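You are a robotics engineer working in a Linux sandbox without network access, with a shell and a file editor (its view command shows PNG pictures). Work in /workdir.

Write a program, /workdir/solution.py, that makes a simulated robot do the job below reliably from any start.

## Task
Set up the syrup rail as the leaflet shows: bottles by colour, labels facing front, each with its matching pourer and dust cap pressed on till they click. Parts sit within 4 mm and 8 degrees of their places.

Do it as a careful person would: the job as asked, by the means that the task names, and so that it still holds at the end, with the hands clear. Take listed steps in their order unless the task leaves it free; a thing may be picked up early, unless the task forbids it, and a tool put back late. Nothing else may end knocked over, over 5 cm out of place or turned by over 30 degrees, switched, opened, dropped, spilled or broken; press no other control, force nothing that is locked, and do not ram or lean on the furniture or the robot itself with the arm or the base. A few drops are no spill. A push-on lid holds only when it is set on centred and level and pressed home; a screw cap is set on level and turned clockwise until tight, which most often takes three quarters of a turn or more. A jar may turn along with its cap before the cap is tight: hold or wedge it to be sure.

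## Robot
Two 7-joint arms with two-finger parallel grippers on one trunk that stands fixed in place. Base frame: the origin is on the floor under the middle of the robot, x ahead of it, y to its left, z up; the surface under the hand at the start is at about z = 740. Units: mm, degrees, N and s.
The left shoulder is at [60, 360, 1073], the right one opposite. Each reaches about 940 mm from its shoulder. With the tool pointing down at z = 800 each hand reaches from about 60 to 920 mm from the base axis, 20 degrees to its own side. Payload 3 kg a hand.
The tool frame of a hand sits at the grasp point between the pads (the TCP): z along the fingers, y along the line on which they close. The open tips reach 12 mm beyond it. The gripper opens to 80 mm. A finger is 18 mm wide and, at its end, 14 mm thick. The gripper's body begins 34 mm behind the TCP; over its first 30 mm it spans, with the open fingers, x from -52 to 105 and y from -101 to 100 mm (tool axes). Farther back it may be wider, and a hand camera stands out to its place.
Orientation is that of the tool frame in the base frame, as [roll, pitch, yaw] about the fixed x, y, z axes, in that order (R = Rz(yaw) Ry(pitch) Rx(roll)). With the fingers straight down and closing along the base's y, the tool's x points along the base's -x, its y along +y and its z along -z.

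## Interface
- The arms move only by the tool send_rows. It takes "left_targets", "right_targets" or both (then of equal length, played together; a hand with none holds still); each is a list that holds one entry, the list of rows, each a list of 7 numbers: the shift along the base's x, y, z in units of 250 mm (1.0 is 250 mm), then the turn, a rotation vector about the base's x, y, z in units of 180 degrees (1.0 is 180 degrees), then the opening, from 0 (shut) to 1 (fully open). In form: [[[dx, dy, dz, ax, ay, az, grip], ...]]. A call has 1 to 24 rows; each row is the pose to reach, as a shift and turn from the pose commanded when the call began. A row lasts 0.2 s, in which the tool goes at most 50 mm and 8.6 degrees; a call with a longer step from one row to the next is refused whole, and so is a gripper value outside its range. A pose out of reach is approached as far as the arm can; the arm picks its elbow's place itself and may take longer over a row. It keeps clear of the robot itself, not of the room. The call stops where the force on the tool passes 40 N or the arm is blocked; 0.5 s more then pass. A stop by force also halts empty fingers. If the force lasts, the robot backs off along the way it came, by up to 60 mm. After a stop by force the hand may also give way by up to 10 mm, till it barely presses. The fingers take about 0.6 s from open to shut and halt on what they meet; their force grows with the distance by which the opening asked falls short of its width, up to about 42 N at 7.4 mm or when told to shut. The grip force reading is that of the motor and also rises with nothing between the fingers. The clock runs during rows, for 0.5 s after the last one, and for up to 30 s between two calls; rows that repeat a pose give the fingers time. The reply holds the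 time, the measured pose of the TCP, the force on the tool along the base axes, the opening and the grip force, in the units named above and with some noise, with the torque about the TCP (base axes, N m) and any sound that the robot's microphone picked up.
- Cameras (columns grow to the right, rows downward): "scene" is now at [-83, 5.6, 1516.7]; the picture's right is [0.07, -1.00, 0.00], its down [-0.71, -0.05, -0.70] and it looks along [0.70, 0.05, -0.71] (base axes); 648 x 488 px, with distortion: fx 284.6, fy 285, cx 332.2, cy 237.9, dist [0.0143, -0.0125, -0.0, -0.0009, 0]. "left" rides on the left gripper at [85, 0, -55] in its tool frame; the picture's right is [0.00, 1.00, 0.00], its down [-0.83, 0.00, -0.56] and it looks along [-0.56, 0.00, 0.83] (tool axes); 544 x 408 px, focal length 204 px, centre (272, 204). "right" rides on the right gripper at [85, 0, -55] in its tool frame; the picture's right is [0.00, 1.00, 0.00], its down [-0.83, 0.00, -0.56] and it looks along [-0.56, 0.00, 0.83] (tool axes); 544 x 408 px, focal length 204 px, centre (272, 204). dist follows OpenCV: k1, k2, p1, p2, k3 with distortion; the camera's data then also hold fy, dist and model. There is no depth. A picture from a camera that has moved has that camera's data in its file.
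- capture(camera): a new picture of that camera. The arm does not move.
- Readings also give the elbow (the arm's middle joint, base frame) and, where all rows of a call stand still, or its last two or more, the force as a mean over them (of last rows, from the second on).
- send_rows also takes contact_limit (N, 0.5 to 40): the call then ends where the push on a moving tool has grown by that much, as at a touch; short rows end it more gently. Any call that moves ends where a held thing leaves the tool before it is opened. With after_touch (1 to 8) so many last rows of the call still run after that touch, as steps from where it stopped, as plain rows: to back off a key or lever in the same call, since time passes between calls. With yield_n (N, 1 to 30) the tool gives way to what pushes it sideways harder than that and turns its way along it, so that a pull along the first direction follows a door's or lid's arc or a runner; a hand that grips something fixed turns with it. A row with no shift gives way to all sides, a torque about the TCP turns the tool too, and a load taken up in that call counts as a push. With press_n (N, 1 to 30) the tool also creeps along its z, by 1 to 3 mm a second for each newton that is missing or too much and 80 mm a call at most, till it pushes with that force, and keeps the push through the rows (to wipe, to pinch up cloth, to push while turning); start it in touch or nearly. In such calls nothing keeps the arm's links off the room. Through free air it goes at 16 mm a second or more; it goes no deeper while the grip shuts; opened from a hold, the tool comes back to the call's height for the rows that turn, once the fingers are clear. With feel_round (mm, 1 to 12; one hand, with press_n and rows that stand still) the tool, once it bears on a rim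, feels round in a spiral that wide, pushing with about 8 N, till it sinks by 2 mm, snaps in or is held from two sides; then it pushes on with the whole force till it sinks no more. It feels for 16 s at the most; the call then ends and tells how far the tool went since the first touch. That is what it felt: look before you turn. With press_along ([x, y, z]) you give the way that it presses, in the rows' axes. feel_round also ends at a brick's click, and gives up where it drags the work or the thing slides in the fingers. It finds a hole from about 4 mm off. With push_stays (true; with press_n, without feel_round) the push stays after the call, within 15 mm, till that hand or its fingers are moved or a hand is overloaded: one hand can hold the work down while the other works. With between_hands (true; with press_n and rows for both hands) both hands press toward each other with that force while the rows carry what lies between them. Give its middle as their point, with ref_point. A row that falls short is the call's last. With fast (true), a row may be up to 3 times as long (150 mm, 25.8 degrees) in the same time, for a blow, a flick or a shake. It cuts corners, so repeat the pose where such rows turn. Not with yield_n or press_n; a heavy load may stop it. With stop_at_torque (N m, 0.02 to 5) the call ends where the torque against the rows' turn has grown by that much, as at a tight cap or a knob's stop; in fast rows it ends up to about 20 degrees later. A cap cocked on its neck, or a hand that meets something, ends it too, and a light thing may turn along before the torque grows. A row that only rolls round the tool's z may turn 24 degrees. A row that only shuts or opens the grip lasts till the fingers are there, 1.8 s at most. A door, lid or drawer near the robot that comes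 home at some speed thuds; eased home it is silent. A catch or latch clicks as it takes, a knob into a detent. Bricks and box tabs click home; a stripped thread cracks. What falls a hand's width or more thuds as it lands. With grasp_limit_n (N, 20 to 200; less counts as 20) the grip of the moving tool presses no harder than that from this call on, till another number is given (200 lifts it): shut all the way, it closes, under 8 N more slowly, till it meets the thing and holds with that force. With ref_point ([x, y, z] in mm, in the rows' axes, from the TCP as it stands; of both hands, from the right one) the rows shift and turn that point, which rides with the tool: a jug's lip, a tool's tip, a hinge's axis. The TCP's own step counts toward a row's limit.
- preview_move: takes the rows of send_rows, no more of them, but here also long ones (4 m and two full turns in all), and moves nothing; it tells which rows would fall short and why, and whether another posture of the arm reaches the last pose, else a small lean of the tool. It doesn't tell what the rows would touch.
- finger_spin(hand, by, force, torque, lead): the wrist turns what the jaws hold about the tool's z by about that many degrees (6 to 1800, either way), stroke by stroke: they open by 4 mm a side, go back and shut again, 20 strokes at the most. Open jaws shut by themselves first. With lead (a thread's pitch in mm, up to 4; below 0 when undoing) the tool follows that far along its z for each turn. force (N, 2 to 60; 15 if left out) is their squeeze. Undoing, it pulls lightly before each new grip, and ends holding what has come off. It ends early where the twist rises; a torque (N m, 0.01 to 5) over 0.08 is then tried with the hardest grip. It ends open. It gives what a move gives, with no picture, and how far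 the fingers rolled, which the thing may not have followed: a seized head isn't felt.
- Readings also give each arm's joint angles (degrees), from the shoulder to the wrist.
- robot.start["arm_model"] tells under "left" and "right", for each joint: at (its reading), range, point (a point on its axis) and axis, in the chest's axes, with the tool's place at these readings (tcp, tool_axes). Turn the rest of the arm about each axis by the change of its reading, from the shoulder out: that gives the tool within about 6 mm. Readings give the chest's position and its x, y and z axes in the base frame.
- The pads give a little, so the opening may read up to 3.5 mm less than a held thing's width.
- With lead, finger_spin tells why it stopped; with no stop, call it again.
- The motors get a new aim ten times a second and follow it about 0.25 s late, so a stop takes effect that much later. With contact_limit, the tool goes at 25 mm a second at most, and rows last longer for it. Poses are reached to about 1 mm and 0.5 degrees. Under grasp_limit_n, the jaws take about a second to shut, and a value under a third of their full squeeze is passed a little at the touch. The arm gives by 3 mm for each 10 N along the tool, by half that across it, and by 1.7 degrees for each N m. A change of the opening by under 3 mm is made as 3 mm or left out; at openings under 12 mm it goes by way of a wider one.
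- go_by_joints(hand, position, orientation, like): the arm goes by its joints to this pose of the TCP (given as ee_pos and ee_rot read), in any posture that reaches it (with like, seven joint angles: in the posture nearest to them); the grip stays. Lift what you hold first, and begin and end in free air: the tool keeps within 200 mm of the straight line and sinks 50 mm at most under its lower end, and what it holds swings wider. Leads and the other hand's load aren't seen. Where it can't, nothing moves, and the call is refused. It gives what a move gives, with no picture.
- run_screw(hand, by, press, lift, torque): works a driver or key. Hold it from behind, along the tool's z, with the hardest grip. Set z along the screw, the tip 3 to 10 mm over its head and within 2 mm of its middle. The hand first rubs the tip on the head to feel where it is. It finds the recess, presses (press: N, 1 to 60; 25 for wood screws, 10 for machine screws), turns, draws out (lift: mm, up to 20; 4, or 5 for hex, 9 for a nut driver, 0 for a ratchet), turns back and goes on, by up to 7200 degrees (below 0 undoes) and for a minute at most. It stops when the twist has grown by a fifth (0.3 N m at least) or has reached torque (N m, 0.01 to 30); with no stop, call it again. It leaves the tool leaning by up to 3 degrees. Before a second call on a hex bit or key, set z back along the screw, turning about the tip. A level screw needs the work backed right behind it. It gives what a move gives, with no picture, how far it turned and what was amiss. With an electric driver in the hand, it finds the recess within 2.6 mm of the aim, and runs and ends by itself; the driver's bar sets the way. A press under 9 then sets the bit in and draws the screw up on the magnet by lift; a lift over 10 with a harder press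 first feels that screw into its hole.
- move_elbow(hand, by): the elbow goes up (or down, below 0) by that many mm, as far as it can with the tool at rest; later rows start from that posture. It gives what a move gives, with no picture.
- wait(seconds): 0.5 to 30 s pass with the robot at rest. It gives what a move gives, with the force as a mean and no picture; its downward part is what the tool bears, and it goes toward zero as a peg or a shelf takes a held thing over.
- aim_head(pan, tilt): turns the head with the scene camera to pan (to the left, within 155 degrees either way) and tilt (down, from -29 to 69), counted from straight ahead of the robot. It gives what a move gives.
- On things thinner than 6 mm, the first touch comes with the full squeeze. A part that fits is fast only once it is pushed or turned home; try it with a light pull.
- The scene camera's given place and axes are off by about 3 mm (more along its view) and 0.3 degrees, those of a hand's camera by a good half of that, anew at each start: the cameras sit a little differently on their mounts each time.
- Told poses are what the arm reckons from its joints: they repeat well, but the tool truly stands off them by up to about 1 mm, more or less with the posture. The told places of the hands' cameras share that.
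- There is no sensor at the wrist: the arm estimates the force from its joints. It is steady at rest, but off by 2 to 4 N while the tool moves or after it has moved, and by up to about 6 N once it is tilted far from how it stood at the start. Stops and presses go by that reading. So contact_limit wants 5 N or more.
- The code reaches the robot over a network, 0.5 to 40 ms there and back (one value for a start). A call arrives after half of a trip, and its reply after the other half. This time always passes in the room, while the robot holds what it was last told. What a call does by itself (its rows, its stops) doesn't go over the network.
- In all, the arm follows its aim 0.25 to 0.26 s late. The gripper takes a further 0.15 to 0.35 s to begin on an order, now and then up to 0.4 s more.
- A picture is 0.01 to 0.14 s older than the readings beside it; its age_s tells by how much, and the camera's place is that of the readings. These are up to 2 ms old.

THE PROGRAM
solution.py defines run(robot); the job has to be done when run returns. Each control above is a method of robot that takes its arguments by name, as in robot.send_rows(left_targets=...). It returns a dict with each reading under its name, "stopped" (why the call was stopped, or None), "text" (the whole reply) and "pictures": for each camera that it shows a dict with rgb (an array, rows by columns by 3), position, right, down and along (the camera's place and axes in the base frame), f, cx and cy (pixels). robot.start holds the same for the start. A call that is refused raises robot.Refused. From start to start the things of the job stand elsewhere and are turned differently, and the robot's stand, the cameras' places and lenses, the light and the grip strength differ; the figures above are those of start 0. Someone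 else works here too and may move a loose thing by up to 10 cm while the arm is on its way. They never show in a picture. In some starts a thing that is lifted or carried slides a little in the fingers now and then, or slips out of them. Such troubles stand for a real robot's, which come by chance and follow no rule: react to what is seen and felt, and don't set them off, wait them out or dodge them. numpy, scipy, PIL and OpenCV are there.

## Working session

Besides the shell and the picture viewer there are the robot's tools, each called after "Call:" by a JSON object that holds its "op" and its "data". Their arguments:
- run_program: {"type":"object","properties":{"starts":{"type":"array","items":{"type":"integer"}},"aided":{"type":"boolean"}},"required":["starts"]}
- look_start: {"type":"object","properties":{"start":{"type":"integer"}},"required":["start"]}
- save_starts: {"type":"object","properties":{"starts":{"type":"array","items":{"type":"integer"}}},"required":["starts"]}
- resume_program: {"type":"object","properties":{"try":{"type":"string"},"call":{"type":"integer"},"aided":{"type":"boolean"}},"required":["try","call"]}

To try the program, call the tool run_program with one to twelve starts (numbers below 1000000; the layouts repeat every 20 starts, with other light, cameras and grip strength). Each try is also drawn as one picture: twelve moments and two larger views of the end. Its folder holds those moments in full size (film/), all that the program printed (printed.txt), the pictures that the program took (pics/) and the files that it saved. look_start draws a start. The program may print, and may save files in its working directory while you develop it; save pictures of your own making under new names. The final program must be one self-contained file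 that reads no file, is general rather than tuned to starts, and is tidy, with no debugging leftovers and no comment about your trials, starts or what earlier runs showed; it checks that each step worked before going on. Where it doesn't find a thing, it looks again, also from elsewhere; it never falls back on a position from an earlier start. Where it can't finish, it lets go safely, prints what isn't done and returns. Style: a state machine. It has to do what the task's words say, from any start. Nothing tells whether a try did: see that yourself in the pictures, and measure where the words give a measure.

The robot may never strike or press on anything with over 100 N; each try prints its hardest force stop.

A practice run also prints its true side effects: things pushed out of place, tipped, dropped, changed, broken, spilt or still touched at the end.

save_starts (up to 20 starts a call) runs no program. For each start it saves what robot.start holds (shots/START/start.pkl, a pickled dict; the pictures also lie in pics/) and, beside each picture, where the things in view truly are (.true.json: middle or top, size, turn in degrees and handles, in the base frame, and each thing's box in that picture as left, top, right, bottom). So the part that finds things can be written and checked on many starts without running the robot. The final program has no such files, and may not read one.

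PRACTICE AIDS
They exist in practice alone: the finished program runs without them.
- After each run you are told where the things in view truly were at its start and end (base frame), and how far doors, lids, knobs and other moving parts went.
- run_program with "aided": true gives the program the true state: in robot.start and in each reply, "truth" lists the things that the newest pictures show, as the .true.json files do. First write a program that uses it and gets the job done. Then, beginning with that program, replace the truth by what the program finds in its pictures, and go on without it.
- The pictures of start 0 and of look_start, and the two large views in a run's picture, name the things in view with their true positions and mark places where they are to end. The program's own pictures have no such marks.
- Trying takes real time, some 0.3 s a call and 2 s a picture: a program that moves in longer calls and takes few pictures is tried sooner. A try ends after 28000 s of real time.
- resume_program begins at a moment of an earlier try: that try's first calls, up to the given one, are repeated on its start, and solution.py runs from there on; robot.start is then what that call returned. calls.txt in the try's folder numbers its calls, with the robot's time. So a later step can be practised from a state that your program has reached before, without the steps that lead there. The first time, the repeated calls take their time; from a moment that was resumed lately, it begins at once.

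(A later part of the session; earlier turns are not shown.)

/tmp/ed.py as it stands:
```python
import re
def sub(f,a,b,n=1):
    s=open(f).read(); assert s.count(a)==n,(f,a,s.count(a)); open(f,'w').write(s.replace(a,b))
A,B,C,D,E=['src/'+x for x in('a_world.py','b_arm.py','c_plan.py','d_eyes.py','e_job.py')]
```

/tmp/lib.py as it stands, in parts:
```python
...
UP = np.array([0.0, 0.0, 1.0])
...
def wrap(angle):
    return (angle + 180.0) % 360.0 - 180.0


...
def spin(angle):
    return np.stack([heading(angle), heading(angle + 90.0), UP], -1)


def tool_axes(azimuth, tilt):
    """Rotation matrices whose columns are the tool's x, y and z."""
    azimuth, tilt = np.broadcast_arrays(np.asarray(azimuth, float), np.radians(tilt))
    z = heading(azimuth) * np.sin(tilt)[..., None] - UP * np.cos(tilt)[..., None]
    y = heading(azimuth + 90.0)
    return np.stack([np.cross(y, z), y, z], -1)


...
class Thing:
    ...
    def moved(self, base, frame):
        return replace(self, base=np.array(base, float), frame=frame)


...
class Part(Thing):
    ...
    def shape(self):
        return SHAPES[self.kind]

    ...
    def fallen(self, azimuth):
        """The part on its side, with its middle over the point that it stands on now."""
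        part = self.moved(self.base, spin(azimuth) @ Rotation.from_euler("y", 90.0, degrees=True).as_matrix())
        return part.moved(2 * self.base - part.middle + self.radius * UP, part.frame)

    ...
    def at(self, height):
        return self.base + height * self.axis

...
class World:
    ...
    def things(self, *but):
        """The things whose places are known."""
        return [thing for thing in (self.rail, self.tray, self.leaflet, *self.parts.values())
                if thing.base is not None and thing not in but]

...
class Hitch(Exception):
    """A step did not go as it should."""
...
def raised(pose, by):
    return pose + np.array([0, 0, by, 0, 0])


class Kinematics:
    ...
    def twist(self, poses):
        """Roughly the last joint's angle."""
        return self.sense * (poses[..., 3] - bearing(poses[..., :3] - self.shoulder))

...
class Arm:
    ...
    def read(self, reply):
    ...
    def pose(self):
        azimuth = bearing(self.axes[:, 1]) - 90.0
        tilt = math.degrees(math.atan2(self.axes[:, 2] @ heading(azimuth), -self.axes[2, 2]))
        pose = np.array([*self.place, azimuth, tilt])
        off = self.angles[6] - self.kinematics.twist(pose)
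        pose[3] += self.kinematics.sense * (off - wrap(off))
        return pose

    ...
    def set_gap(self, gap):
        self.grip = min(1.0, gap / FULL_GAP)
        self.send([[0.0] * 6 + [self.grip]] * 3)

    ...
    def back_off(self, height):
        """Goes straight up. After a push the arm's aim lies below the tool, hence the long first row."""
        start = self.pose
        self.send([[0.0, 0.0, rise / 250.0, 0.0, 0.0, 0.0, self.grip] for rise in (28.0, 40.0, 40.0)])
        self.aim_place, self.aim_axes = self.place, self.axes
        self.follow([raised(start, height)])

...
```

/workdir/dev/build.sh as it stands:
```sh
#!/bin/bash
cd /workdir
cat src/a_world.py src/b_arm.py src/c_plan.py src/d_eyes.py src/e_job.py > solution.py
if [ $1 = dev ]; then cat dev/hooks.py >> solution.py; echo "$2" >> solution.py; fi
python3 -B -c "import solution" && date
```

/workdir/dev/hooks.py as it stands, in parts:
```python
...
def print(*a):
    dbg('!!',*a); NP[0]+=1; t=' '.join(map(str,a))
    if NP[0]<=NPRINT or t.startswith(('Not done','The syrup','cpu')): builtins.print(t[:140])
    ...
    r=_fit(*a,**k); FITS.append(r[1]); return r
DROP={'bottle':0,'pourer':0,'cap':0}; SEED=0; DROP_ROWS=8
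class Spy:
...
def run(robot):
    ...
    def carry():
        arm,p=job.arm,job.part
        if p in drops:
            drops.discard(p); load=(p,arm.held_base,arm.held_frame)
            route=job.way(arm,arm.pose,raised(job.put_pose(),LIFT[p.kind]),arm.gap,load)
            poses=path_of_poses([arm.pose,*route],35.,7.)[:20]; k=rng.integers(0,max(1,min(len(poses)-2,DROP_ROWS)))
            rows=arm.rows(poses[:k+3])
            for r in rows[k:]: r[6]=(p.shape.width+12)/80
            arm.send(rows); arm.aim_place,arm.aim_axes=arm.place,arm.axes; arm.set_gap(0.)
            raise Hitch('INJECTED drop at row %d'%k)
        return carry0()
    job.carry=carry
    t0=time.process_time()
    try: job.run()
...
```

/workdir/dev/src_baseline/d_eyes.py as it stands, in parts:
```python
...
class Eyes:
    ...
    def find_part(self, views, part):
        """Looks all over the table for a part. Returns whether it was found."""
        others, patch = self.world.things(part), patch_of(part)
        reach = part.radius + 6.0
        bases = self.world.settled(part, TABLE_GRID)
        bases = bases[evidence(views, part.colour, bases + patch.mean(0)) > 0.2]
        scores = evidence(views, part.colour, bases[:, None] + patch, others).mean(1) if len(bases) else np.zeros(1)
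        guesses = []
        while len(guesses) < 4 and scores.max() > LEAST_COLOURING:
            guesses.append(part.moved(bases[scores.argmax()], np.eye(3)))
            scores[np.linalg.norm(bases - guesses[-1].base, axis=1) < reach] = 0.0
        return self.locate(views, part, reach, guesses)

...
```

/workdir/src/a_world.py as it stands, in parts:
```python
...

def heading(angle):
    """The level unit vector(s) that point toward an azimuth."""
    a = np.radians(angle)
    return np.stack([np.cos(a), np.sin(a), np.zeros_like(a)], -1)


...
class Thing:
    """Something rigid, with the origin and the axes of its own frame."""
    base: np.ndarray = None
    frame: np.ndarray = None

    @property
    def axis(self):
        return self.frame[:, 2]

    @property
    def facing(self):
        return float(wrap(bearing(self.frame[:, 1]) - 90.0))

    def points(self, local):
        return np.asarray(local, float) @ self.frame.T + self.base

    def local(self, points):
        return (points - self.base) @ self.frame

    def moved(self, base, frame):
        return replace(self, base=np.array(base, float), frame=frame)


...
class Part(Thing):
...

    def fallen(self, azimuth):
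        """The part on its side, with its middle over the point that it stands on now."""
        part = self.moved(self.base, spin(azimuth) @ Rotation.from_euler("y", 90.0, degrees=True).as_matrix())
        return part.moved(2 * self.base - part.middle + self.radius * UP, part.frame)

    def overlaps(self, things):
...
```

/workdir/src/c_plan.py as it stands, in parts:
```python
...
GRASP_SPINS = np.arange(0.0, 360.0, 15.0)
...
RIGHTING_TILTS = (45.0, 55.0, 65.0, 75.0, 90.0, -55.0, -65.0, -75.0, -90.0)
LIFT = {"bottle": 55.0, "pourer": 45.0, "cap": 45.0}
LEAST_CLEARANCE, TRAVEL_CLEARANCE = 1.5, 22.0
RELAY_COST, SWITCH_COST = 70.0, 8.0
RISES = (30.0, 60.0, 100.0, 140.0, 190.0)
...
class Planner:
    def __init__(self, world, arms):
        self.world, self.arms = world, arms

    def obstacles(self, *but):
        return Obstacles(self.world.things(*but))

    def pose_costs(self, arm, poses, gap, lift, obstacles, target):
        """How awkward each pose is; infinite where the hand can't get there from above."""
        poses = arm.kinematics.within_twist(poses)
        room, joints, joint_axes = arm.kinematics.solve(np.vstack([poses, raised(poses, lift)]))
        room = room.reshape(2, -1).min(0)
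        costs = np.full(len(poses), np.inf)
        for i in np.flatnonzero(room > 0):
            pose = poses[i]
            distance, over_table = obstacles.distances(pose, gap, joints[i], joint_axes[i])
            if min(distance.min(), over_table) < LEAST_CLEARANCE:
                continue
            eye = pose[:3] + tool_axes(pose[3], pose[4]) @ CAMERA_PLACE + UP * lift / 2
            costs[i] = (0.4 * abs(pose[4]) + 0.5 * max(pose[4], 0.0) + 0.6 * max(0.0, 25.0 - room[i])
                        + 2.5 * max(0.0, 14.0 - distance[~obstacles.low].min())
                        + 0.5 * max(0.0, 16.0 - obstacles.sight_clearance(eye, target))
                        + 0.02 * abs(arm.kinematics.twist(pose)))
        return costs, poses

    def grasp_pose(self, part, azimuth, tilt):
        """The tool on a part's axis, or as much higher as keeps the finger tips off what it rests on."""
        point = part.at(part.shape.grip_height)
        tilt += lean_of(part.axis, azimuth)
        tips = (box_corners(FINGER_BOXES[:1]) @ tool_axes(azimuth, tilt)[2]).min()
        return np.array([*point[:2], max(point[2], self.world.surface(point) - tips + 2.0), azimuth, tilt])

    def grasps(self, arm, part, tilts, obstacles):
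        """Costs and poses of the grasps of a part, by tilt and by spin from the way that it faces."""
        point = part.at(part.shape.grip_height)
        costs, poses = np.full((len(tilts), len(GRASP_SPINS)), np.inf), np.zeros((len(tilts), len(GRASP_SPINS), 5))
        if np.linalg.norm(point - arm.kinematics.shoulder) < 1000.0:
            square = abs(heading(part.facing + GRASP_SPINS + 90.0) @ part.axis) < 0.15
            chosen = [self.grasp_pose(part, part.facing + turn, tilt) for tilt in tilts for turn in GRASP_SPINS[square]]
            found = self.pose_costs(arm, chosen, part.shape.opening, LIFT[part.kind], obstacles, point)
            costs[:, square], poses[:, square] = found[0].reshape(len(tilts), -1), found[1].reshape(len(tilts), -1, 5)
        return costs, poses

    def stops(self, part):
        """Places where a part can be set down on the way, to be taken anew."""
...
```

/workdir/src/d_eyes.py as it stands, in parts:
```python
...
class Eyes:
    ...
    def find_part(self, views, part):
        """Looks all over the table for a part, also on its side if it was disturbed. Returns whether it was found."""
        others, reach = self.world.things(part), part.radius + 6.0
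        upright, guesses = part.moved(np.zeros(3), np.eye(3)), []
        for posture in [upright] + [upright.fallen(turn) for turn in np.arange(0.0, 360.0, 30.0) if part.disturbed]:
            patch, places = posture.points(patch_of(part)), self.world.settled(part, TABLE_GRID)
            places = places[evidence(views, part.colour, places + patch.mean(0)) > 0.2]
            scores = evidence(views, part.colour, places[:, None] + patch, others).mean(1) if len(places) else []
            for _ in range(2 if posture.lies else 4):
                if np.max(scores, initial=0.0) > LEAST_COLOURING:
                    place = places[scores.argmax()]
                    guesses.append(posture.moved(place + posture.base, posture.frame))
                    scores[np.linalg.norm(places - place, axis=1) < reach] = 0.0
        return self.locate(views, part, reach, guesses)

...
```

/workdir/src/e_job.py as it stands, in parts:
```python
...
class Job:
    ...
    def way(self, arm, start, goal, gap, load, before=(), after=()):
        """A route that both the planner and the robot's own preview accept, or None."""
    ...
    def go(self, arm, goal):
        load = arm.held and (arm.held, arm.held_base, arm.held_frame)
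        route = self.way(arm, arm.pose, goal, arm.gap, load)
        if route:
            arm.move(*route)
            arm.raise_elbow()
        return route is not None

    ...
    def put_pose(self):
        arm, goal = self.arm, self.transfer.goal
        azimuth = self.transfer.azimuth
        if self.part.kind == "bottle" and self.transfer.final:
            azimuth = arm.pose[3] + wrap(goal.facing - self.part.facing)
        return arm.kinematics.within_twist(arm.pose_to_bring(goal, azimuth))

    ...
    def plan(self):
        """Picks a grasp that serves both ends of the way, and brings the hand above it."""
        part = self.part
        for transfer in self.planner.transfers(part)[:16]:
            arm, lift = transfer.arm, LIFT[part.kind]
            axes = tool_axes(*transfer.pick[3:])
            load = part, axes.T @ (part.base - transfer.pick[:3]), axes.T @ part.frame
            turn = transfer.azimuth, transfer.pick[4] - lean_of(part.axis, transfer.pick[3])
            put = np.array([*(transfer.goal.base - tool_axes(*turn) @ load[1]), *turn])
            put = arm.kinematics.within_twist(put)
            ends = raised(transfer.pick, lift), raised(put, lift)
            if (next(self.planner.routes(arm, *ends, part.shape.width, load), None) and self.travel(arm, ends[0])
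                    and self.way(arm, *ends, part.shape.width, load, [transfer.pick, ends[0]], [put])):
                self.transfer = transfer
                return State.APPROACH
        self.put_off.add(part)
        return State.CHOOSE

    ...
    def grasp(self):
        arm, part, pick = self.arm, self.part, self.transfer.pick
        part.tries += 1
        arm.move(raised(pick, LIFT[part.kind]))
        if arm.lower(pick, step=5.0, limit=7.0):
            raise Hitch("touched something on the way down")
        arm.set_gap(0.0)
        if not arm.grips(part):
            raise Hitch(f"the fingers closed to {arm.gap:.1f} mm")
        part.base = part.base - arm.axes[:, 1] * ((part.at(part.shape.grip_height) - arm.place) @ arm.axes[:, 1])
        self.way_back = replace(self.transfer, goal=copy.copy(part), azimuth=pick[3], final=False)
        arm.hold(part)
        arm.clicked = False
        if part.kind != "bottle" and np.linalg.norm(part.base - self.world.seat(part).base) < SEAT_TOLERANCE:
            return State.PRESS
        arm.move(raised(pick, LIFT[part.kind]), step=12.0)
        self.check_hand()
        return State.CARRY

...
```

```bash
cd /workdir; cat > dev/story.py <<'E'
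import sys,re
# condensed story of the recoveries in a run
for r in sys.argv[1:]:
    L=open('runs/%s/debug.txt'%r).read().split('\n'); print('==',r); state=''; last=''
    for l in L:
        m=re.match(r'  \[(\w+)\]',l)
        if m: state=m.group(1); continue
        out=None
        if l.startswith('!!'): out=l[:130]
        elif l.startswith('#'):
            state='approach'
            if tilt_:=True: last=l
        elif 'locate' in l and (state in('examine',) or ('est' in l and state!='search') or ' False' in l and state not in('search','survey')):
            l=re.sub(r' d (None|\[[^\]]*\])','',l); s=l.split(' s '); v=sorted(map(float,s[-1].split()),reverse=True) if len(s)>1 else []
            out='  %s %s s %s'%(state[:4],re.sub(r' +',' ',s[0].strip()),v[:2])
            if state=='approach': print(re.sub(r' +',' ',last))
        if out: print(out)
E
python3 dev/story.py 019_start126 019_start127 019_start129 | cut -c1-170
```

```text
== 019_start126
!! carry, red pourer: INJECTED drop at row 2
  reco locate False red pourer [691.8 -58. 740. ] 8.2 ERR [ 19.8 38. -18.2] s [0.06]
!! recover, red pourer: not where it was
  exam locate False red pourer [673.2 -85.5 740. ] 0.0 ERR [ 1.2 10.5 -18.2] s [0.17, 0.16]
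!! examine, red pourer: not where it seemed to be
  exam locate False red pourer [677.5 -99.3 754.5] 140.4 ERR [ -6.6 6.7 -19.5] tilt 0 est 90 s [0.26, 0.19]
!! examine, red pourer: not where it seemed to be
  exam locate False red pourer [675.6 -91.8 754.5] -123.9 ERR [ -5.2 -8.8 -19.5] tilt 0 est 90 s [0.26, 0.24]
!! examine, red pourer: not where it seemed to be
  exam locate False red pourer [672.1 -91.7 754.5] -79.6 ERR [ 2.9 -11.2 -19.5] tilt 0 est 90 s [0.24, 0.24]
!! examine, red pourer: not where it seemed to be
  exam locate False red pourer [681.8 -99.4 740. ] 0.0 ERR [ 9.8 -3.4 -18.2] s [0.19, 0.19]
!! examine, red pourer: not where it seemed to be
  exam locate False red pourer [676. -85.6 740. ] 0.0 ERR [ 4. 10.4 -18.2] s [0.15, 0.15]
!! examine, red pourer: not where it seemed to be
!! carry, green cap: INJECTED drop at row 2
  exam locate True green cap [ 645.1 -219.7 764. ] 0.0 ERR [0.1 2.3 0. ] s [0.37, 0.23]
  gras locate_in_hand True green cap [ 645.7 -219.9 809. ] 0.0 ERR [0.7 2.1 0. ] tilt 1 est 0 s [0.4, 0.4]
!! carry, blue cap: INJECTED drop at row 2
  exam locate True blue cap [ 558.6 -108.1 740. ] 0.0 ERR [-0.4 -0.1 0. ] s [0.53, 0.35]
!! Not done: red pourer, red cap
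!! cpu 222 s, 122 pictures
== 019_start127
!! carry, blue bottle: INJECTED drop at row 0
  reco locate False blue bottle [569. 198.5 740. ] 165.3 ERR [ 23. -41.5 0. ] yaw 3.3 s [0.15]
!! recover, blue bottle: not where it was
  exam locate True blue bottle [546. 240. 740.] 0.0 ERR [-0. -0. 0.] yaw -162.0 s [0.38, 0.38]
!! carry, red bottle: INJECTED drop at row 0
  reco locate False red bottle [688.1 244.8 740. ] -163.2 ERR [ -4.9 -39.2 0. ] yaw -9.2 s [0.12]
!! recover, red bottle: not where it was
  exam locate True red bottle [692.5 283.9 740. ] 0.0 ERR [-0.5 -0.1 0. ] yaw 154.0 s [0.44, 0.44]
!! carry, yellow pourer: INJECTED drop at row 2
  exam locate True yellow pourer [740.5 -98.1 740. ] 0.0 ERR [ -6.5 5.9 -18.2] s [0.2, 0.19]
#281 t=515 yellow pourer right pick [740.5 -98.1 769. 150. 15. ] az 29 cost 60 
  appr locate False yellow pourer [740.5 -98.1 740. ] 0.0 ERR [ -6.5 5.9 -18.2] s [0.18]
!! approach, yellow pourer: not where it was
  exam locate True yellow pourer [ 738.7 -101.1 740. ] 0.0 ERR [ -8.3 2.9 -18.2] s [0.2, 0.19]
  exam locate True yellow pourer [ 744.4 -102.6 754.5] 117.0 ERR [ -9.8 15.5 -19.5] tilt 0 est 90 s [0.21, 0.21]
  gras locate_in_hand True blue pourer [ 662.7 -247.8 809.1] 0.0 ERR [-0.3 0.2 -0.2] tilt 1 est 0 s [0.53, 0.53]
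  carr locate_in_hand True blue pourer [674.2 -35.7 959.1] -1.0 ERR [ 0.2 0.3 -0.1] tilt 1 est 0 s [0.58, 0.58]
!! carry, green pourer: INJECTED drop at row 2
  reco locate False green pourer [ 584.1 -119.9 740. ] 14.5 ERR [-64.9 62.1 1.8] tilt 93 est 0 s [0.02]
!! recover, green pourer: not where it was
  exam locate True green pourer [ 635.4 -175.1 754.5] -25.2 ERR [0.6 0.2 0.5] tilt 93 est 90 s [0.33, 0.33]
!! carry, blue cap: INJECTED drop at row 1
  exam locate True blue cap [ 757.7 -281. 764. ] 0.0 ERR [-0.3 0. 0. ] s [0.52, 0.52]
  gras locate_in_hand True blue cap [ 757.6 -280.2 808.3] 0.0 ERR [-0.4 -0.2 0.3] tilt 1 est 0 s [0.45, 0.45]
  carr locate_in_hand True blue cap [675. -35.2 992.3] 89.1 ERR [-1.1 -0.2 0.3] tilt 1 est 0 s [0.47, 0.47]
!! Not done: green pourer, yellow pourer, green cap, yellow cap
!! cpu 272 s, 112 pictures
== 019_start129
  carr locate_in_hand True yellow bottle [614.2 184.1 800.9] -98.5 ERR [ 1. 0.1 -0.1] yaw 0.5 tilt 1 est 0 s [0.36, 0.36]
!! carry, red bottle: INJECTED drop at row 2
  reco locate False red bottle [533.8 337.1 740. ] -159.3 ERR [-35.2 -14.9 0. ] yaw 6.7 s [0.22]
!! recover, red bottle: not where it was
  exam locate True red bottle [568.6 352.3 740. ] 0.0 ERR [-0.4 0.3 0. ] yaw 166.0 s [0.4, 0.4]
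!! carry, purple pourer: INJECTED drop at row 0
  exam locate True purple pourer [565.6 -19.7 764. ] 0.0 ERR [-0.4 0.3 -0.2] s [0.3, 0.15]
!! carry, blue pourer: INJECTED drop at row 1
  reco locate False blue pourer [584.7 44.5 740. ] -3.6 ERR [ 34.7 42.5 -42.2] tilt 2 est 0 s [0.07]
!! recover, blue pourer: not where it was
  exam locate True blue pourer [541.6 5.1 764. ] 0.0 ERR [ -8.4 3.1 -18.2] tilt 2 est 0 s [0.19, 0.19]
#295 t=485 blue pourer left pick [541.6 5.1 793. -15. 0. ] az -23 cost 9 
  appr locate False blue pourer [541.6 5.1 764. ] 0.0 ERR [ -8.4 3.1 -18.2] tilt 2 est 0 s [0.17]
!! approach, blue pourer: not where it was
  exam locate True blue pourer [554.8 -9. 764. ] 0.0 ERR [ 4.8 -11. -18.2] tilt 2 est 0 s [0.19, 0.17]
#320 t=540 blue pourer left pick [554.8 -9. 793. -30. 0. ] az -23 cost 0 
  appr locate True blue pourer [570.9 -6.5 764. ] 0.0 ERR [ 20.9 -8.5 -18.2] tilt 2 est 0 s [0.21]
  exam locate False blue pourer [570.9 -6.5 764. ] 0.0 ERR [ 20.9 -8.5 -18.2] tilt 2 est 0 s [0.19, 0.16]
!! examine, blue pourer: not where it seemed to be
  exam locate False blue pourer [553.3 -7.3 764. ] 0.0 ERR [ 3.3 -9.3 -18.2] tilt 2 est 0 s [0.17, 0.17]
!! examine, blue pourer: not where it seemed to be
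  exam locate False blue pourer [558.2 0.7 764. ] 0.0 ERR [ 8.2 -1.3 -18.2] tilt 2 est 0 s [0.18, 0.18]
!! examine, blue pourer: not where it seemed to be
  exam locate False blue pourer [550.4 0.9 778.5] 64.2 ERR [ 7.3 13.1 -19.5] tilt 2 est 90 s [0.19, 0.19]
!! examine, blue pourer: not where it seemed to be
!! carry, yellow pourer: INJECTED drop at row 1
  exam locate True yellow pourer [657.6 28.4 764. ] 0.0 ERR [-0.4 0.4 -0.2] s [0.4, 0.22]
!! carry, purple cap: INJECTED drop at row 0
  exam locate True purple cap [639.4 -50.3 764. ] 0.0 ERR [-0.6 -0.3 0. ] s [0.39, 0.23]
  gras locate_in_hand True purple cap [640.4 -49.7 809.3] 0.0 ERR [ 0.4 -0.7 -0.7] tilt 1 est 0 s [0.3, 0.3]
  carr locate_in_hand True purple cap [754.5 165.1 991.6] 6.5 ERR [ 0.6 0. -0.4] tilt 1 est 0 s [0.32, 0.32]
!! carry, yellow cap: INJECTED drop at row 0
  exam locate True yellow cap [516.3 -83.9 764. ] 0.0 ERR [0.3 0.1 0. ] s [0.42, 0.25]
!! carry, red cap: INJECTED drop at row 0
  reco locate False red cap [517.4 -34.4 764. ] -1.4 ERR [-20.6 39.6 0. ] s [0.0]
!! recover, red cap: not where it was
  exam locate True red cap [538.2 -73.8 764. ] 0.0 ERR [0.2 0.2 0. ] s [0.51, 0.28]
!! grasp, red cap: touched something on the way down
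  exam locate True red cap [539. -73.6 764. ] 0.0 ERR [-0. 0.4 0. ] s [0.49, 0.29]
!! grasp, red cap: touched something on the way down
  exam locate True red cap [539.3 -73.3 764. ] 0.0 ERR [0.3 0.7 0. ] s [0.5, 0.3]
!! grasp, red cap: touched something on the way down
  exam locate True red cap [539.5 -73.3 764. ] 0.0 ERR [ 0.5 -0.3 0. ] s [0.5, 0.29]
!! grasp, red cap: touched something on the way down
  exam locate True red cap [539.6 -73.2 764. ] 0.0 ERR [-0.4 -0.2 0. ] s [0.49, 0.28]
!! grasp, red cap: touched something on the way down
  exam locate True red cap [539.7 -73.2 764. ] 0.0 ERR [-0.3 -0.2 0. ] s [0.5, 0.29]
!! grasp, red cap: touched something on the way down
!! Not done: blue pourer, red cap, blue cap
!! cpu 322 s, 168 pictures
```

```bash
cd /workdir; cat > /tmp/e3.py <<'E'
exec(open('/tmp/ed.py').read())
sub(A,'''    def fallen(self, azimuth):
        """The part on its side, with its middle over the point that it stands on now."""
        part = self.moved(self.base, spin(azimuth) @ Rotation.from_euler("y", 90.0, degrees=True).as_matrix())
        return part.moved(2 * self.base - part.middle + self.radius * UP, part.frame)
''','''    def postures(self):
        """The ways it may rest on the origin: on its base, and if disturbed on a stem below that, or on its side."""
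        upright, stem = self.moved(np.zeros(3), np.eye(3)), -self.shape.outline[0][0]
        yield upright
        if self.disturbed:
            if stem:
                yield self.moved(stem * UP, np.eye(3))
            for azimuth in np.arange(0.0, 360.0, 30.0):
                frame = spin(azimuth) @ Rotation.from_euler("y", 90.0, degrees=True).as_matrix()
                yield self.moved(self.radius * UP - frame @ upright.middle, frame)

    def turn_by(self, angle):
        """Turns it about the plumb line through the point where it is gripped."""
        pivot = self.at(self.shape.grip_height)
        self.base, self.frame = pivot + spin(angle) @ (self.base - pivot), spin(angle) @ self.frame
''')
sub(A,'''def heading(angle):''','''def skew_of(angle):
    """The angle between two lines that have no front and back."""
    return wrap(2.0 * angle) / 2.0


def heading(angle):''')
sub(D,'''        """Looks all over the table for a part, also on its side if it was disturbed. Returns whether it was found."""
        others, reach = self.world.things(part), part.radius + 6.0
        upright, guesses = part.moved(np.zeros(3), np.eye(3)), []
        for posture in [upright] + [upright.fallen(turn) for turn in np.arange(0.0, 360.0, 30.0) if part.disturbed]:
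''','''        """Looks all over the table for a part. Returns whether it was found."""
        others, reach, guesses = self.world.things(part), part.radius + 6.0, []
        for posture in part.postures():
''')
sub(C,'''        """Costs and poses of the grasps of a part, by tilt and by spin from the way that it faces."""
''','''        """Costs and poses of the grasps of a part, by tilt and by spin from the way that it faces.

        A part that lies may be taken a little askew: the jaws turn it square as they close.
        """
''')
sub(C,'''            square = abs(heading(part.facing + GRASP_SPINS + 90.0) @ part.axis) < 0.15
            chosen = [self.grasp_pose(part, part.facing + turn, tilt) for tilt in tilts for turn in GRASP_SPINS[square]]
            found = self.pose_costs(arm, chosen, part.shape.opening, LIFT[part.kind], obstacles, point)
            costs[:, square], poses[:, square] = found[0].reshape(len(tilts), -1), found[1].reshape(len(tilts), -1, 5)
        return costs, poses
''','''            fits = skews <= MOST_SKEW
            chosen = [self.grasp_pose(part, part.facing + turn, tilt) for tilt in tilts for turn in GRASP_SPINS[fits]]
            found = self.pose_costs(arm, chosen, part.shape.opening, LIFT[part.kind], obstacles, point)
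            costs[:, fits], poses[:, fits] = found[0].reshape(len(tilts), -1), found[1].reshape(len(tilts), -1, 5)
        return costs + skews, poses
''')
sub(C,'''        point = part.at(part.shape.grip_height)
        costs, poses = np.full''','''        point, skews = part.at(part.shape.grip_height), abs(skew_of(GRASP_SPINS)) * part.lies
        costs, poses = np.full''')
sub(C,'''LIFT = {''','''MOST_SKEW = 30.0
LIFT = {''')
sub(C,'''RELAY_COST, SWITCH_COST = 70.0, 8.0''','''RELAY_COST, SWITCH_COST, BALKED_COST = 70.0, 8.0, 50.0''')
sub(C,'''        self.world, self.arms = world, arms

''','''        self.world, self.arms = world, arms
        self.balked = []  # grasps that met something unforeseen

''')
sub(C,'''                        + 0.02 * abs(arm.kinematics.twist(pose)))
''','''                        + 0.02 * abs(arm.kinematics.twist(pose))
                        + sum(BALKED_COST for other in self.balked
                              if math.dist(pose[:3], other[:3]) < 10.0 and abs(skew_of(pose[3] - other[3])) < 35.0))
''')
sub(E,'''            raise Hitch("touched something on the way down")
''','''            self.planner.balked.append(pick)
            raise Hitch("touched something on the way down")
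''')
sub(E,'''        part.base = part.base - arm.axes[:, 1] *''','''        part.turn_by(skew_of(pick[3] - part.facing) * part.lies)
        part.base = part.base - arm.axes[:, 1] *''')
sub(E,'''            axes = tool_axes(*transfer.pick[3:])
            load = part, axes.T @ (part.base - transfer.pick[:3]), axes.T @ part.frame
''','''            axes, taken = tool_axes(*transfer.pick[3:]), part.squared(transfer.pick[3])
            load = part, axes.T @ (taken.base - transfer.pick[:3]), axes.T @ taken.frame
''')
sub(E,'''        part.turn_by(skew_of(pick[3] - part.facing) * part.lies)
        part.base = part.base - arm.axes[:, 1] * ((part.at(part.shape.grip_height) - arm.place) @ arm.axes[:, 1])
''','''        taken, across = part.squared(pick[3]), arm.axes[:, 1]
        part.base, part.frame = taken.base - across * ((taken.grip_point - arm.place) @ across), taken.frame
''')
sub(A,'''    def turn_by(self, angle):
        """Turns it about the plumb line through the point where it is gripped."""
        pivot = self.at(self.shape.grip_height)
        self.base, self.frame = pivot + spin(angle) @ (self.base - pivot), spin(angle) @ self.frame
''','''    def squared(self, azimuth):
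        """The part as it is once the jaws have closed on it."""
        turn = spin(skew_of(azimuth - self.facing) * self.lies)
        return self.moved(self.grip_point + turn @ (self.base - self.grip_point), turn @ self.frame)
''')
sub(A,'''    @property
    def lies(self):''','''    @property
    def grip_point(self):
        return self.at(self.shape.grip_height)

    @property
    def lies(self):''')
sub(C,'part.at(part.shape.grip_height)','part.grip_point',2)
s=open('dev/hooks.py').read()
s=s.replace('''            route=job.way(arm,arm.pose,raised(job.put_pose(),LIFT[p.kind]),arm.gap,load)
''','''            route=job.way(arm,arm.pose,raised(job.put_pose(),LIFT[p.kind]),arm.gap,load)
            if OPEN:
                spots=job.planner.stops(replace(p,kind='cap' if p.kind!='bottle' else 'bottle')); rng.shuffle(spots)
                for s in spots:
                    for _ in range(8):
                        goal=np.array([*(s+[*rng.uniform(-30,30,2),p.shape.grip_height+(50 if p.kind=='bottle' else 70)]),arm.pose[3]+rng.uniform(-90,90),arm.pose[4]+rng.choice([-1,1])*(28 if p.kind=='bottle' else 40)])
                        if job.go(arm,goal):
                            arm.set_gap(p.shape.width+14); arm.set_gap(p.shape.width+14); arm.back_off(30.); arm.set_gap(0.); raise Hitch('INJECTED drop in the open')
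''').replace("SEED=0; DROP_ROWS=8","SEED=0; DROP_ROWS=8; OPEN=False")
open('dev/hooks.py','w').write(s)
E
python3 /tmp/e3.py && python3 -B dev/ev_lying2.py | cut -c1-120 | awk '{print $1,$2,$3,$(NF-11),$(NF-1)}' | tr '\n' ';'; dev/build.sh dev "DROP={'bottle':.2,'pourer':.5,'cap':.5}; SEED=1; OPEN=True; NPRINT=0"
```

```text
120 green pourer 42 41;120 blue pourer 27 38;120 purple pourer 0 0;120 yellow cap 39 37;121 blue bottle 31 108;121 green pourer 0 0;121 yellow pourer 0 0;121 purple pourer 0 0;121 red cap 0 0;122 yellow pourer 0 0;122 red pourer 3 3;122 blue cap 34 26;123 yellow pourer 0 0;123 blue cap 26 23;123 purple cap 0 0;124 purple pourer 0 0;124 blue pourer 0 0;124 yellow cap 24 24;124 green cap 44 42;125 blue pourer 0 0;125 yellow pourer 0 0;125 green pourer 0 0;125 red pourer 12 12;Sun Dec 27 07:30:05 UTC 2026
```

Call:
{"op": "run_program", "data": {"starts": [126,127,129,130], "aided": true}}

```text
start 126: the program ran to its end; ended at 867 s after 545 calls; force stops 1, the hardest at 40 N; side effects: none; picture: runs/020_start126/film.png
truly, at the start (base frame, mm): syrup rail middle [653.0, 164.0, 762.0], turned 154.0 degrees; small grenadine bottle middle [653.0, 352.0, 824.0], turned 174.0 degrees; small mint bottle middle [718.0, 447.0, 824.0], turned -140.0 degrees; small banana bottle middle [735.0, 345.0, 824.0], turned -69.0 degrees; small curacao bottle middle [494.0, 369.0, 824.0], turned -103.0 degrees; small violet bottle middle [595.0, 483.0, 824.0], turned -18.0 degrees; red pourer middle [620.0, -190.0, 780.0], turned -119.0 degrees; red dust cap middle [499.0, -194.0, 777.0], turned -119.0 degrees; green pourer middle [484.0, -114.0, 780.0], turned -119.0 degrees; green dust cap middle [636.0, -269.0, 777.0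], turned -119.0 degrees; yellow pourer middle [666.0, -215.0, 780.0], turned -119.0 degrees; yellow dust cap middle [454.0, -168.0, 777.0], turned -119.0 degrees; blue pourer middle [529.0, -139.0, 780.0], turned -119.0 degrees; blue dust cap middle [545.0, -219.0, 777.0], turned -119.0 degrees; purple pourer middle [575.0, -164.0, 780.0], turned -119.0 degrees; purple dust cap middle [590.0, -244.0, 777.0], turned -119.0 degrees
truly, at the end (base frame, mm): syrup rail middle [653.0, 164.0, 762.0], turned 154.0 degrees; small grenadine bottle middle [779.0, 100.0, 830.0], turned 151.0 degrees; small mint bottle middle [717.0, 134.0, 830.0], turned 154.0 degrees; small banana bottle middle [654.0, 164.0, 830.0], turned 152.0 degrees; small curacao bottle middle [591.0, 194.0, 830.0], turned 153.0 degrees; small violet bottle middle [528.0, 228.0, 830.0], turned 154.0 degrees; red pourer middle [779.0, 100.0, 930.0], turned -101.0 degrees; red dust cap middle [779.0, 100.0, 960.0], turned -74.0 degrees; green pourer middle [717.0, 134.0, 930.0], turned -101.0 degrees; green dust cap middle [717.0, 134.0, 960.0], turned -41.0 degrees; yellow pourer middle [654.0, 164.0, 930.0], turned 50.0 degrees; yellow dust cap middle [654.0, 164.0, 960.0], turned -72.0 degrees; blue pourer middle [591.0, 194.0, 930.0], turned -100.0 degrees; blue dust cap middle [591.0, 194.0, 960.0], turned 179.0 degrees; purple pourer middle [528.0, 228.0, 930.0], turned -115.0 degrees; purple dust cap middle [528.0, 228.0, 960.0], turned -85.0 degrees
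The syrup rail is set up.
cpu 127 s, 108 pictures

start 127: the program ran to its end; ended at 3274 s after 1603 calls; force stops 0; side effects: none; picture: runs/020_start127/film.png
truly, at the start (base frame, mm): syrup rail middle [676.0, 33.0, 762.0], turned -91.0 degrees; small grenadine bottle middle [696.0, 291.0, 824.0], turned -63.0 degrees; small mint bottle middle [763.0, 381.0, 824.0], turned -142.0 degrees; small banana bottle middle [892.0, 165.0, 824.0], turned -52.0 degrees; small curacao bottle middle [536.0, 257.0, 824.0], turned -109.0 degrees; small violet bottle middle [525.0, 361.0, 824.0], turned -43.0 degrees; red pourer middle [768.0, -242.0, 780.0], turned -87.0 degrees; red dust cap middle [668.0, -310.0, 777.0], turned -87.0 degrees; green pourer middle [612.0, -251.0, 780.0], turned -87.0 degrees; green dust cap middle [824.0, -301.0, 777.0], turned -87.0 degrees; yellow pourer middle [820.0, -239.0, 780.0], turned -87.0 degrees; yellow dust cap middle [616.0, -313.0, 777.0], turned -87.0 degrees; blue pourer middle [664.0, -248.0, 780.0], turned -87.0 degrees; blue dust cap middle [720.0, -307.0, 777.0], turned -87.0 degrees; purple pourer middle [716.0, -245.0, 780.0], turned -87.0 degrees; purple dust cap middle [772.0, -304.0, 777.0], turned -87.0 degrees
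truly, at the end (base frame, mm): syrup rail middle [676.0, 33.0, 762.0], turned -91.0 degrees; small grenadine bottle middle [654.0, 536.0, 766.0], turned 178.0 degrees; small mint bottle middle [678.0, 101.0, 830.0], turned -91.0 degrees; small banana bottle middle [677.0, 32.0, 830.0], turned -90.0 degrees; small curacao bottle middle [676.0, -38.0, 830.0], turned -92.0 degrees; small violet bottle middle [674.0, -106.0, 830.0], turned -88.0 degrees; red pourer middle [768.0, -242.0, 780.0], turned -87.0 degrees; red dust cap middle [668.0, -310.0, 777.0], turned -87.0 degrees; green pourer middle [575.0, -84.0, 754.0], turned -71.0 degrees; green dust cap middle [824.0, -301.0, 777.0], turned -87.0 degrees; yellow pourer middle [677.0, 32.0, 930.0], turned -5.0 degrees; yellow dust cap middle [677.0, 32.0, 960.0], turned -74.0 degrees; blue pourer middle [676.0, -38.0, 930.0], turned -73.0 degrees; blue dust cap middle [676.0, -38.0, 960.0], turned 119.0 degrees; purple pourer middle [674.0, -106.0, 930.0], turned -55.0 degrees; purple dust cap middle [674.0, -106.0, 960.0], turned -11.0 degrees
Not done: red bottle, red pourer, green pourer, red cap, green cap
cpu 1102 s, 359 pictures

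start 129: the program ran to its end; ended at 2321 s after 1215 calls; force stops 0; side effects: none; picture: runs/020_start129/film.png
truly, at the start (base frame, mm): syrup rail middle [614.0, 185.0, 762.0], turned -9.0 degrees; small grenadine bottle middle [652.0, 349.0, 824.0], turned -76.0 degrees; small mint bottle middle [779.0, 503.0, 824.0], turned -127.0 degrees; small banana bottle middle [760.0, 323.0, 824.0], turned -73.0 degrees; small curacao bottle middle [490.0, 364.0, 824.0], turned -106.0 degrees; small violet bottle middle [574.0, 455.0, 824.0], turned -57.0 degrees; red pourer middle [612.0, 5.0, 780.0], turned -63.0 degrees; red dust cap middle [548.0, -98.0, 777.0], turned -63.0 degrees; green pourer middle [473.0, -67.0, 780.0], turned -63.0 degrees; green dust cap middle [686.0, -26.0, 777.0], turned -63.0 degrees; yellow pourer middle [658.0, 29.0, 780.0], turned -63.0 degrees; yellow dust cap middle [502.0, -122.0, 777.0], turned -63.0 degrees; blue pourer middle [519.0, -43.0, 780.0], turned -63.0 degrees; blue dust cap middle [594.0, -74.0, 777.0], turned -63.0 degrees; purple pourer middle [566.0, -19.0, 780.0], turned -63.0 degrees; purple dust cap middle [640.0, -50.0, 777.0], turned -63.0 degrees
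truly, at the end (base frame, mm): syrup rail middle [614.0, 185.0, 762.0], turned -9.0 degrees; small grenadine bottle middle [700.0, 355.0, 766.0], turned -11.0 degrees; small mint bottle middle [546.0, 197.0, 830.0], turned -8.0 degrees; small banana bottle middle [614.0, 186.0, 830.0], turned -9.0 degrees; small curacao bottle middle [683.0, 175.0, 830.0], turned -13.0 degrees; small violet bottle middle [753.0, 164.0, 830.0], turned -8.0 degrees; red pourer middle [612.0, 5.0, 780.0], turned -63.0 degrees; red dust cap middle [548.0, -98.0, 777.0], turned -63.0 degrees; green pourer middle [546.0, 197.0, 930.0], turned -42.0 degrees; green dust cap middle [546.0, 197.0, 960.0], turned -41.0 degrees; yellow pourer middle [554.0, 124.0, 754.0], turned -51.0 degrees; yellow dust cap middle [502.0, -122.0, 777.0], turned -63.0 degrees; blue pourer middle [443.0, -155.0, 754.0], turned -56.0 degrees; blue dust cap middle [594.0, -74.0, 777.0], turned -63.0 degrees; purple pourer middle [550.0, 34.0, 754.0], turned 100.0 degrees; purple dust cap middle [640.0, -50.0, 777.0], turned -63.0 degrees
Not done: red bottle, blue bottle, red pourer, yellow pourer, blue pourer, purple pourer, red cap, yellow cap, blue cap, purple cap
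cpu 770 s, 273 pictures

start 130: the program ran to its end; ended at 2108 s after 1142 calls; force stops 0; side effects: none; picture: runs/020_start130/film.png
truly, at the start (base frame, mm): syrup rail middle [708.0, 101.0, 762.0], turned -89.0 degrees; small grenadine bottle middle [694.0, 332.0, 824.0], turned -67.0 degrees; small mint bottle middle [765.0, 475.0, 824.0], turned -101.0 degrees; small banana bottle middle [839.0, 332.0, 824.0], turned -160.0 degrees; small curacao bottle middle [601.0, 341.0, 824.0], turned -83.0 degrees; small violet bottle middle [623.0, 449.0, 824.0], turned -80.0 degrees; red pourer middle [699.0, -203.0, 780.0], turned -112.0 degrees; red dust cap middle [579.0, -222.0, 777.0], turned -112.0 degrees; green pourer middle [554.0, -145.0, 780.0], turned -112.0 degrees; green dust cap middle [724.0, -280.0, 777.0], turned -112.0 degrees; yellow pourer middle [747.0, -222.0, 780.0], turned -112.0 degrees; yellow dust cap middle [531.0, -202.0, 777.0], turned -112.0 degrees; blue pourer middle [602.0, -164.0, 780.0], turned -112.0 degrees; blue dust cap middle [627.0, -241.0, 777.0], turned -112.0 degrees; purple pourer middle [650.0, -183.0, 780.0], turned -112.0 degrees; purple dust cap middle [676.0, -260.0, 777.0], turned -112.0 degrees
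truly, at the end (base frame, mm): syrup rail middle [708.0, 101.0, 762.0], turned -89.0 degrees; small grenadine bottle middle [706.0, 241.0, 830.0], turned -88.0 degrees; small mint bottle middle [708.0, 171.0, 830.0], turned -89.0 degrees; small banana bottle middle [709.0, 102.0, 830.0], turned -88.0 degrees; small curacao bottle middle [710.0, 31.0, 830.0], turned -86.0 degrees; small violet bottle middle [712.0, -39.0, 830.0], turned -89.0 degrees; red pourer middle [469.0, -279.0, 754.0], turned -155.0 degrees; red dust cap middle [579.0, -222.0, 777.0], turned -112.0 degrees; green pourer middle [708.0, 171.0, 930.0], turned -111.0 degrees; green dust cap middle [708.0, 171.0, 960.0], turned 21.0 degrees; yellow pourer middle [709.0, 102.0, 930.0], turned 69.0 degrees; yellow dust cap middle [709.0, 102.0, 960.0], turned -96.0 degrees; blue pourer middle [478.0, 62.0, 754.0], turned -123.0 degrees; blue dust cap middle [627.0, -241.0, 777.0], turned -112.0 degrees; purple pourer middle [712.0, -39.0, 930.0], turned -96.0 degrees; purple dust cap middle [712.0, -39.0, 960.0], turned -93.0 degrees
Not done: red pourer, blue pourer, red cap, blue cap
cpu 550 s, 250 pictures
```

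```bash
cd /workdir; python3 dev/story.py 020_start126 | cut -c1-150; grep -n -i "force\b\|stopped" runs/020_start126/debug.txt | cut -c1-260 | head -5; python3 dev/story.py 020_start130 | cut -c1-150 | head -48
```

```text
== 020_start126
!! carry, red pourer: the left arm was stopped: stopped in row 16 (left hand): the force on the tool passed its limit at 40 N (the
  gras locate_in_hand True blue pourer [ 530.2 -137.1 809.5] 0.0 ERR [0.2 0.9 0.3] tilt 1 est 0 s [0.48, 0.47]
  carr locate_in_hand True blue pourer [590.5 194.7 958.8] 18.6 ERR [0.5 1.7 0.6] tilt 1 est 0 s [0.54, 0.54]
!! carry, red cap: INJECTED drop in the open
  reco locate False red cap [465.7 83.5 740. ] 34.8 ERR [-79.3 58.5 0. ] s [0.0]
!! recover, red cap: not where it was
  exam locate True red cap [544.6 26.3 740. ] 0.0 ERR [-0.4 1.3 0. ] s [0.58, 0.33]
!! carry, green cap: INJECTED drop in the open
  reco locate False green cap [584.9 21.3 740. ] -48.0 ERR [100.9 -92.7 5. ] tilt 89 est 0 s [0.0]
!! recover, green cap: not where it was
  exam locate True green cap [473.8 125. 748. ] -44.7 ERR [-0.9 1.9 0. ] tilt 89 est 90 s [0.52, 0.52]
#402 t=637 green cap right pick [486.3 112.7 756.8 -59.7 -45. ] az 49 cost 83 
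  appr locate True green cap [474. 124.2 748. ] -45.4 ERR [-0.8 1. 0. ] tilt 89 est 90 s [0.53]
  gras locate_in_hand True green cap [477.8 126.4 793.6] -60.4 ERR [ 0.2 -0.9 -2.4] tilt 90 est 90 s [0.46, 0.46]
  carr locate_in_hand True green cap [716.6 132.6 989.2] 48.5 ERR [0.7 2.6 1.2] tilt 1 est 1 s [0.23, 0.23]
  carr locate_in_hand True green cap [717.3 136.2 991.6] 48.5 ERR [0.4 3.2 1.6] tilt 1 est 0 s [0.26, 0.26]
  gras locate_in_hand True yellow cap [ 454.1 -168.5 809.2] 0.0 ERR [ 1.1 -0.5 -0.8] tilt 1 est 0 s [0.46, 0.46]
  carr locate_in_hand True yellow cap [653.1 164.9 992.5] 48.9 ERR [ 1. -0.1 -0.5] tilt 1 est 0 s [0.42, 0.42]
!! carry, blue cap: INJECTED drop in the open
  reco locate False blue cap [550.8 21.2 740. ] 2.6 ERR [-47.2 86.2 5. ] tilt 89 est 0 s [0.0]
!! recover, blue cap: not where it was
  exam locate True blue cap [591.1 -53.8 748. ] -59.5 ERR [-0.3 -0. 0. ] tilt 89 est 90 s [0.56, 0.56]
#493 t=783 blue cap left pick [ 600. -68.9 755.9 -239.5 15. ] az 64 cost 62 
  appr locate True blue cap [591.6 -53.6 748. ] -59.9 ERR [0.1 0.2 0. ] tilt 89 est 90 s [0.57]
  gras locate_in_hand True blue cap [591.3 -53.7 793.1] -59.9 ERR [-0.2 0.1 -0.9] tilt 89 est 90 s [0.55, 0.55]
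  carr locate_in_hand True blue cap [591.5 195.3 991.3] -116.1 ERR [-0.5 -0.8 0.3] tilt 1 est 0 s [0.49, 0.49]
  carr locate_in_hand True purple cap [528. 228.7 991.6] 33.8 ERR [0.1 1.7 0.6] tilt 1 est 0 s [0.41, 0.41]
!! The syrup rail is set up.
!! cpu 127 s, 108 pictures
277:    #166 send l [464.1 118.  854.9] q [-54  41  72 152  14   2 -92] F [-1.2 -1.  -1.4] gap 8.6 stopped in row 16 (left hand): the force on the tool passed its limit at 40 N (the readings are from after the stop); the commanded pose is now the measured one
278:!! carry, red pourer: the left arm was stopped: stopped in row 16 (left hand): the force on the tool passed its limit at 40 N (the readings are from after the stop); the commanded pose is now the measured one
== 020_start130
  inse locate_in_hand True purple bottle [712.6 -40.2 784.5] -178.9 ERR [-0.4 -1.1 0.5] yaw 0.1 tilt 1 est 1 s [0.4, 0.4]
!! carry, blue pourer: INJECTED drop in the open
  reco locate False blue pourer [540.3 24.6 740. ] 6.8 ERR [ 89.3 -53.4 1.8] tilt 93 est 0 s [0.01]
!! recover, blue pourer: not where it was
  exam locate True blue pourer [465.8 70.8 754.5] 150.7 ERR [1.1 0.5 0.5] tilt 93 est 90 s [0.43, 0.43]
#222 t=339 blue pourer right pick [440.5 85. 754.5 -29.3 -0. ] az 166 cost 56 
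  appr locate True blue pourer [466.9 69.8 754.5] 149.4 ERR [ 2.3 -0.2 0.5] tilt 93 est 90 s [0.39]
  gras locate_in_hand True blue pourer [467.1 69.4 800.2] 149.4 ERR [ 2.5 -0.6 1.2] tilt 93 est 90 s [0.31, 0.31]
  carr locate_in_hand True blue pourer [709.3 30.8 964.9] -13.5 ERR [-1.7 0.8 4.6] tilt 3 est 0 s [0.47, 0.47]
  carr locate False blue bottle [710.7 30.2 746. ] -176.4 ERR [ 0.7 -0.8 0. ] yaw -0.4 s [0.35]
!! carry, blue pourer: its place is not where it was
  carr locate_in_hand True blue pourer [466.5 69.6 799.6] 149.5 ERR [-3.1 3.6 2.7] tilt 93 est 90 s [0.32, 0.31]
  veri locate True blue pourer [471.6 66.8 754.5] 149.4 ERR [ 1. -0.1 0.5] tilt 93 est 90 s [0.39]
  exam locate True blue bottle [711. 31.6 746. ] 0.0 ERR [1. 0.6 0. ] yaw 176.0 s [0.39, 0.31]
#276 t=449 blue pourer right pick [446.6 81.6 754.5 -30.6 -0. ] az 166 cost 56 
  appr locate True blue pourer [471.4 67.3 754.5] 149.3 ERR [0.8 0.4 0.5] tilt 93 est 90 s [0.4]
  gras locate_in_hand True blue pourer [470.7 67.1 799.6] 149.3 ERR [1.2 0.1 0.6] tilt 93 est 90 s [0.3, 0.3]
  carr locate_in_hand True blue pourer [710.5 32.2 963.6] -13.7 ERR [-1.5 1.2 5.4] tilt 3 est 0 s [0.5, 0.5]
  carr locate False blue bottle [711. 32. 746.] -177.5 ERR [1. 1. 0.] yaw -1.5 s [0.38]
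!! carry, blue pourer: its place is not where it was
  carr locate_in_hand True blue pourer [470.6 66.6 799.3] 149.0 ERR [-3.9 2.7 2.3] tilt 93 est 90 s [0.31, 0.31]
  veri locate True blue pourer [476.5 64. 754.5] 148.6 ERR [2. 0.2 0.5] tilt 93 est 90 s [0.38]
  exam locate True blue bottle [710.1 30.2 746. ] 0.0 ERR [ 0.1 -0.8 0. ] yaw 176.0 s [0.38, 0.38]
#329 t=555 blue pourer left pick [451.7 79.1 754.5 -31.4 -0. ] az -164 cost 51 
  appr locate True blue pourer [476.1 62.6 754.5] 149.1 ERR [ 1.6 -1.3 0.5] tilt 93 est 90 s [0.37]
  gras locate_in_hand True blue pourer [476.1 62.9 798.9] 149.1 ERR [ 1.6 -1. -0.1] tilt 93 est 90 s [0.27, 0.27]
  carr locate_in_hand True blue pourer [709. 29.9 964.4] 16.5 ERR [-1.9 -1.1 5.1] tilt 3 est 0 s [0.39, 0.39]
  carr locate False blue bottle [710.5 30. 746. ] -177.5 ERR [ 0.5 -1. 0. ] yaw -1.5 s [0.36]
!! carry, blue pourer: its place is not where it was
  carr locate_in_hand True blue pourer [475.7 62.2 798.8] 148.9 ERR [-3.8 2.3 2.9] tilt 93 est 90 s [0.29, 0.28]
  veri locate True blue pourer [481.3 59.5 754.5] 149.2 ERR [ 1.8 -1.5 0.5] tilt 93 est 90 s [0.36]
  exam locate True blue bottle [710.1 30.3 746. ] 0.0 ERR [ 0.1 -0.7 0. ] yaw 176.0 s [0.38, 0.38]
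#384 t=658 blue pourer left pick [456.4 74.3 754.5 -30.8 -0. ] az -164 cost 51 
  appr locate True blue pourer [481.1 59.6 754.5] 149.4 ERR [ 1.6 -1.4 0.5] tilt 93 est 90 s [0.36]
  gras locate_in_hand True blue pourer [480.7 59.7 799.1] 149.3 ERR [ 1.2 -1.3 1.1] tilt 93 est 90 s [0.26, 0.25]
  carr locate_in_hand True blue pourer [710.4 30.6 958.9] 16.5 ERR [ 0.5 -0.5 1.7] tilt 2 est 0 s [0.47, 0.46]
  carr locate False blue bottle [710.7 30.3 746. ] -177.5 ERR [ 0.7 -0.7 0. ] yaw -1.5 s [0.34]
!! carry, blue pourer: its place is not where it was
  carr locate_in_hand True blue pourer [481.1 59.9 799.2] 149.3 ERR [-0.4 -0.1 0.2] tilt 91 est 90 s [0.28, 0.28]
  veri locate True blue pourer [482.8 58.9 754.5] 149.0 ERR [ 1.3 -1. 0.5] tilt 93 est 90 s [0.39]
  exam locate True blue bottle [710.2 30.2 746. ] 0.0 ERR [ 0.2 -0.8 0. ] yaw 176.0 s [0.37, 0.22]
#438 t=760 blue pourer left pick [457.9 73.8 754.5 -31. -0. ] az -164 cost 51 
  appr locate True blue pourer [482.8 58.7 754.5] 149.4 ERR [ 1.3 -1.3 0.5] tilt 93 est 90 s [0.4]
  gras locate_in_hand True blue pourer [482.5 58.9 799.9] 149.4 ERR [ 1. -1.1 0.9] tilt 93 est 90 s [0.28, 0.28]
  carr locate_in_hand True blue pourer [708.7 29.7 964.3] 15.7 ERR [-2.3 -1.3 4. ] tilt 3 est 0 s [0.37, 0.37]
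  carr locate False blue bottle [710.4 30.3 746. ] -177.5 ERR [ 0.4 -0.7 0. ] yaw -1.5 s [0.23]
!! carry, blue pourer: its place is not where it was
```

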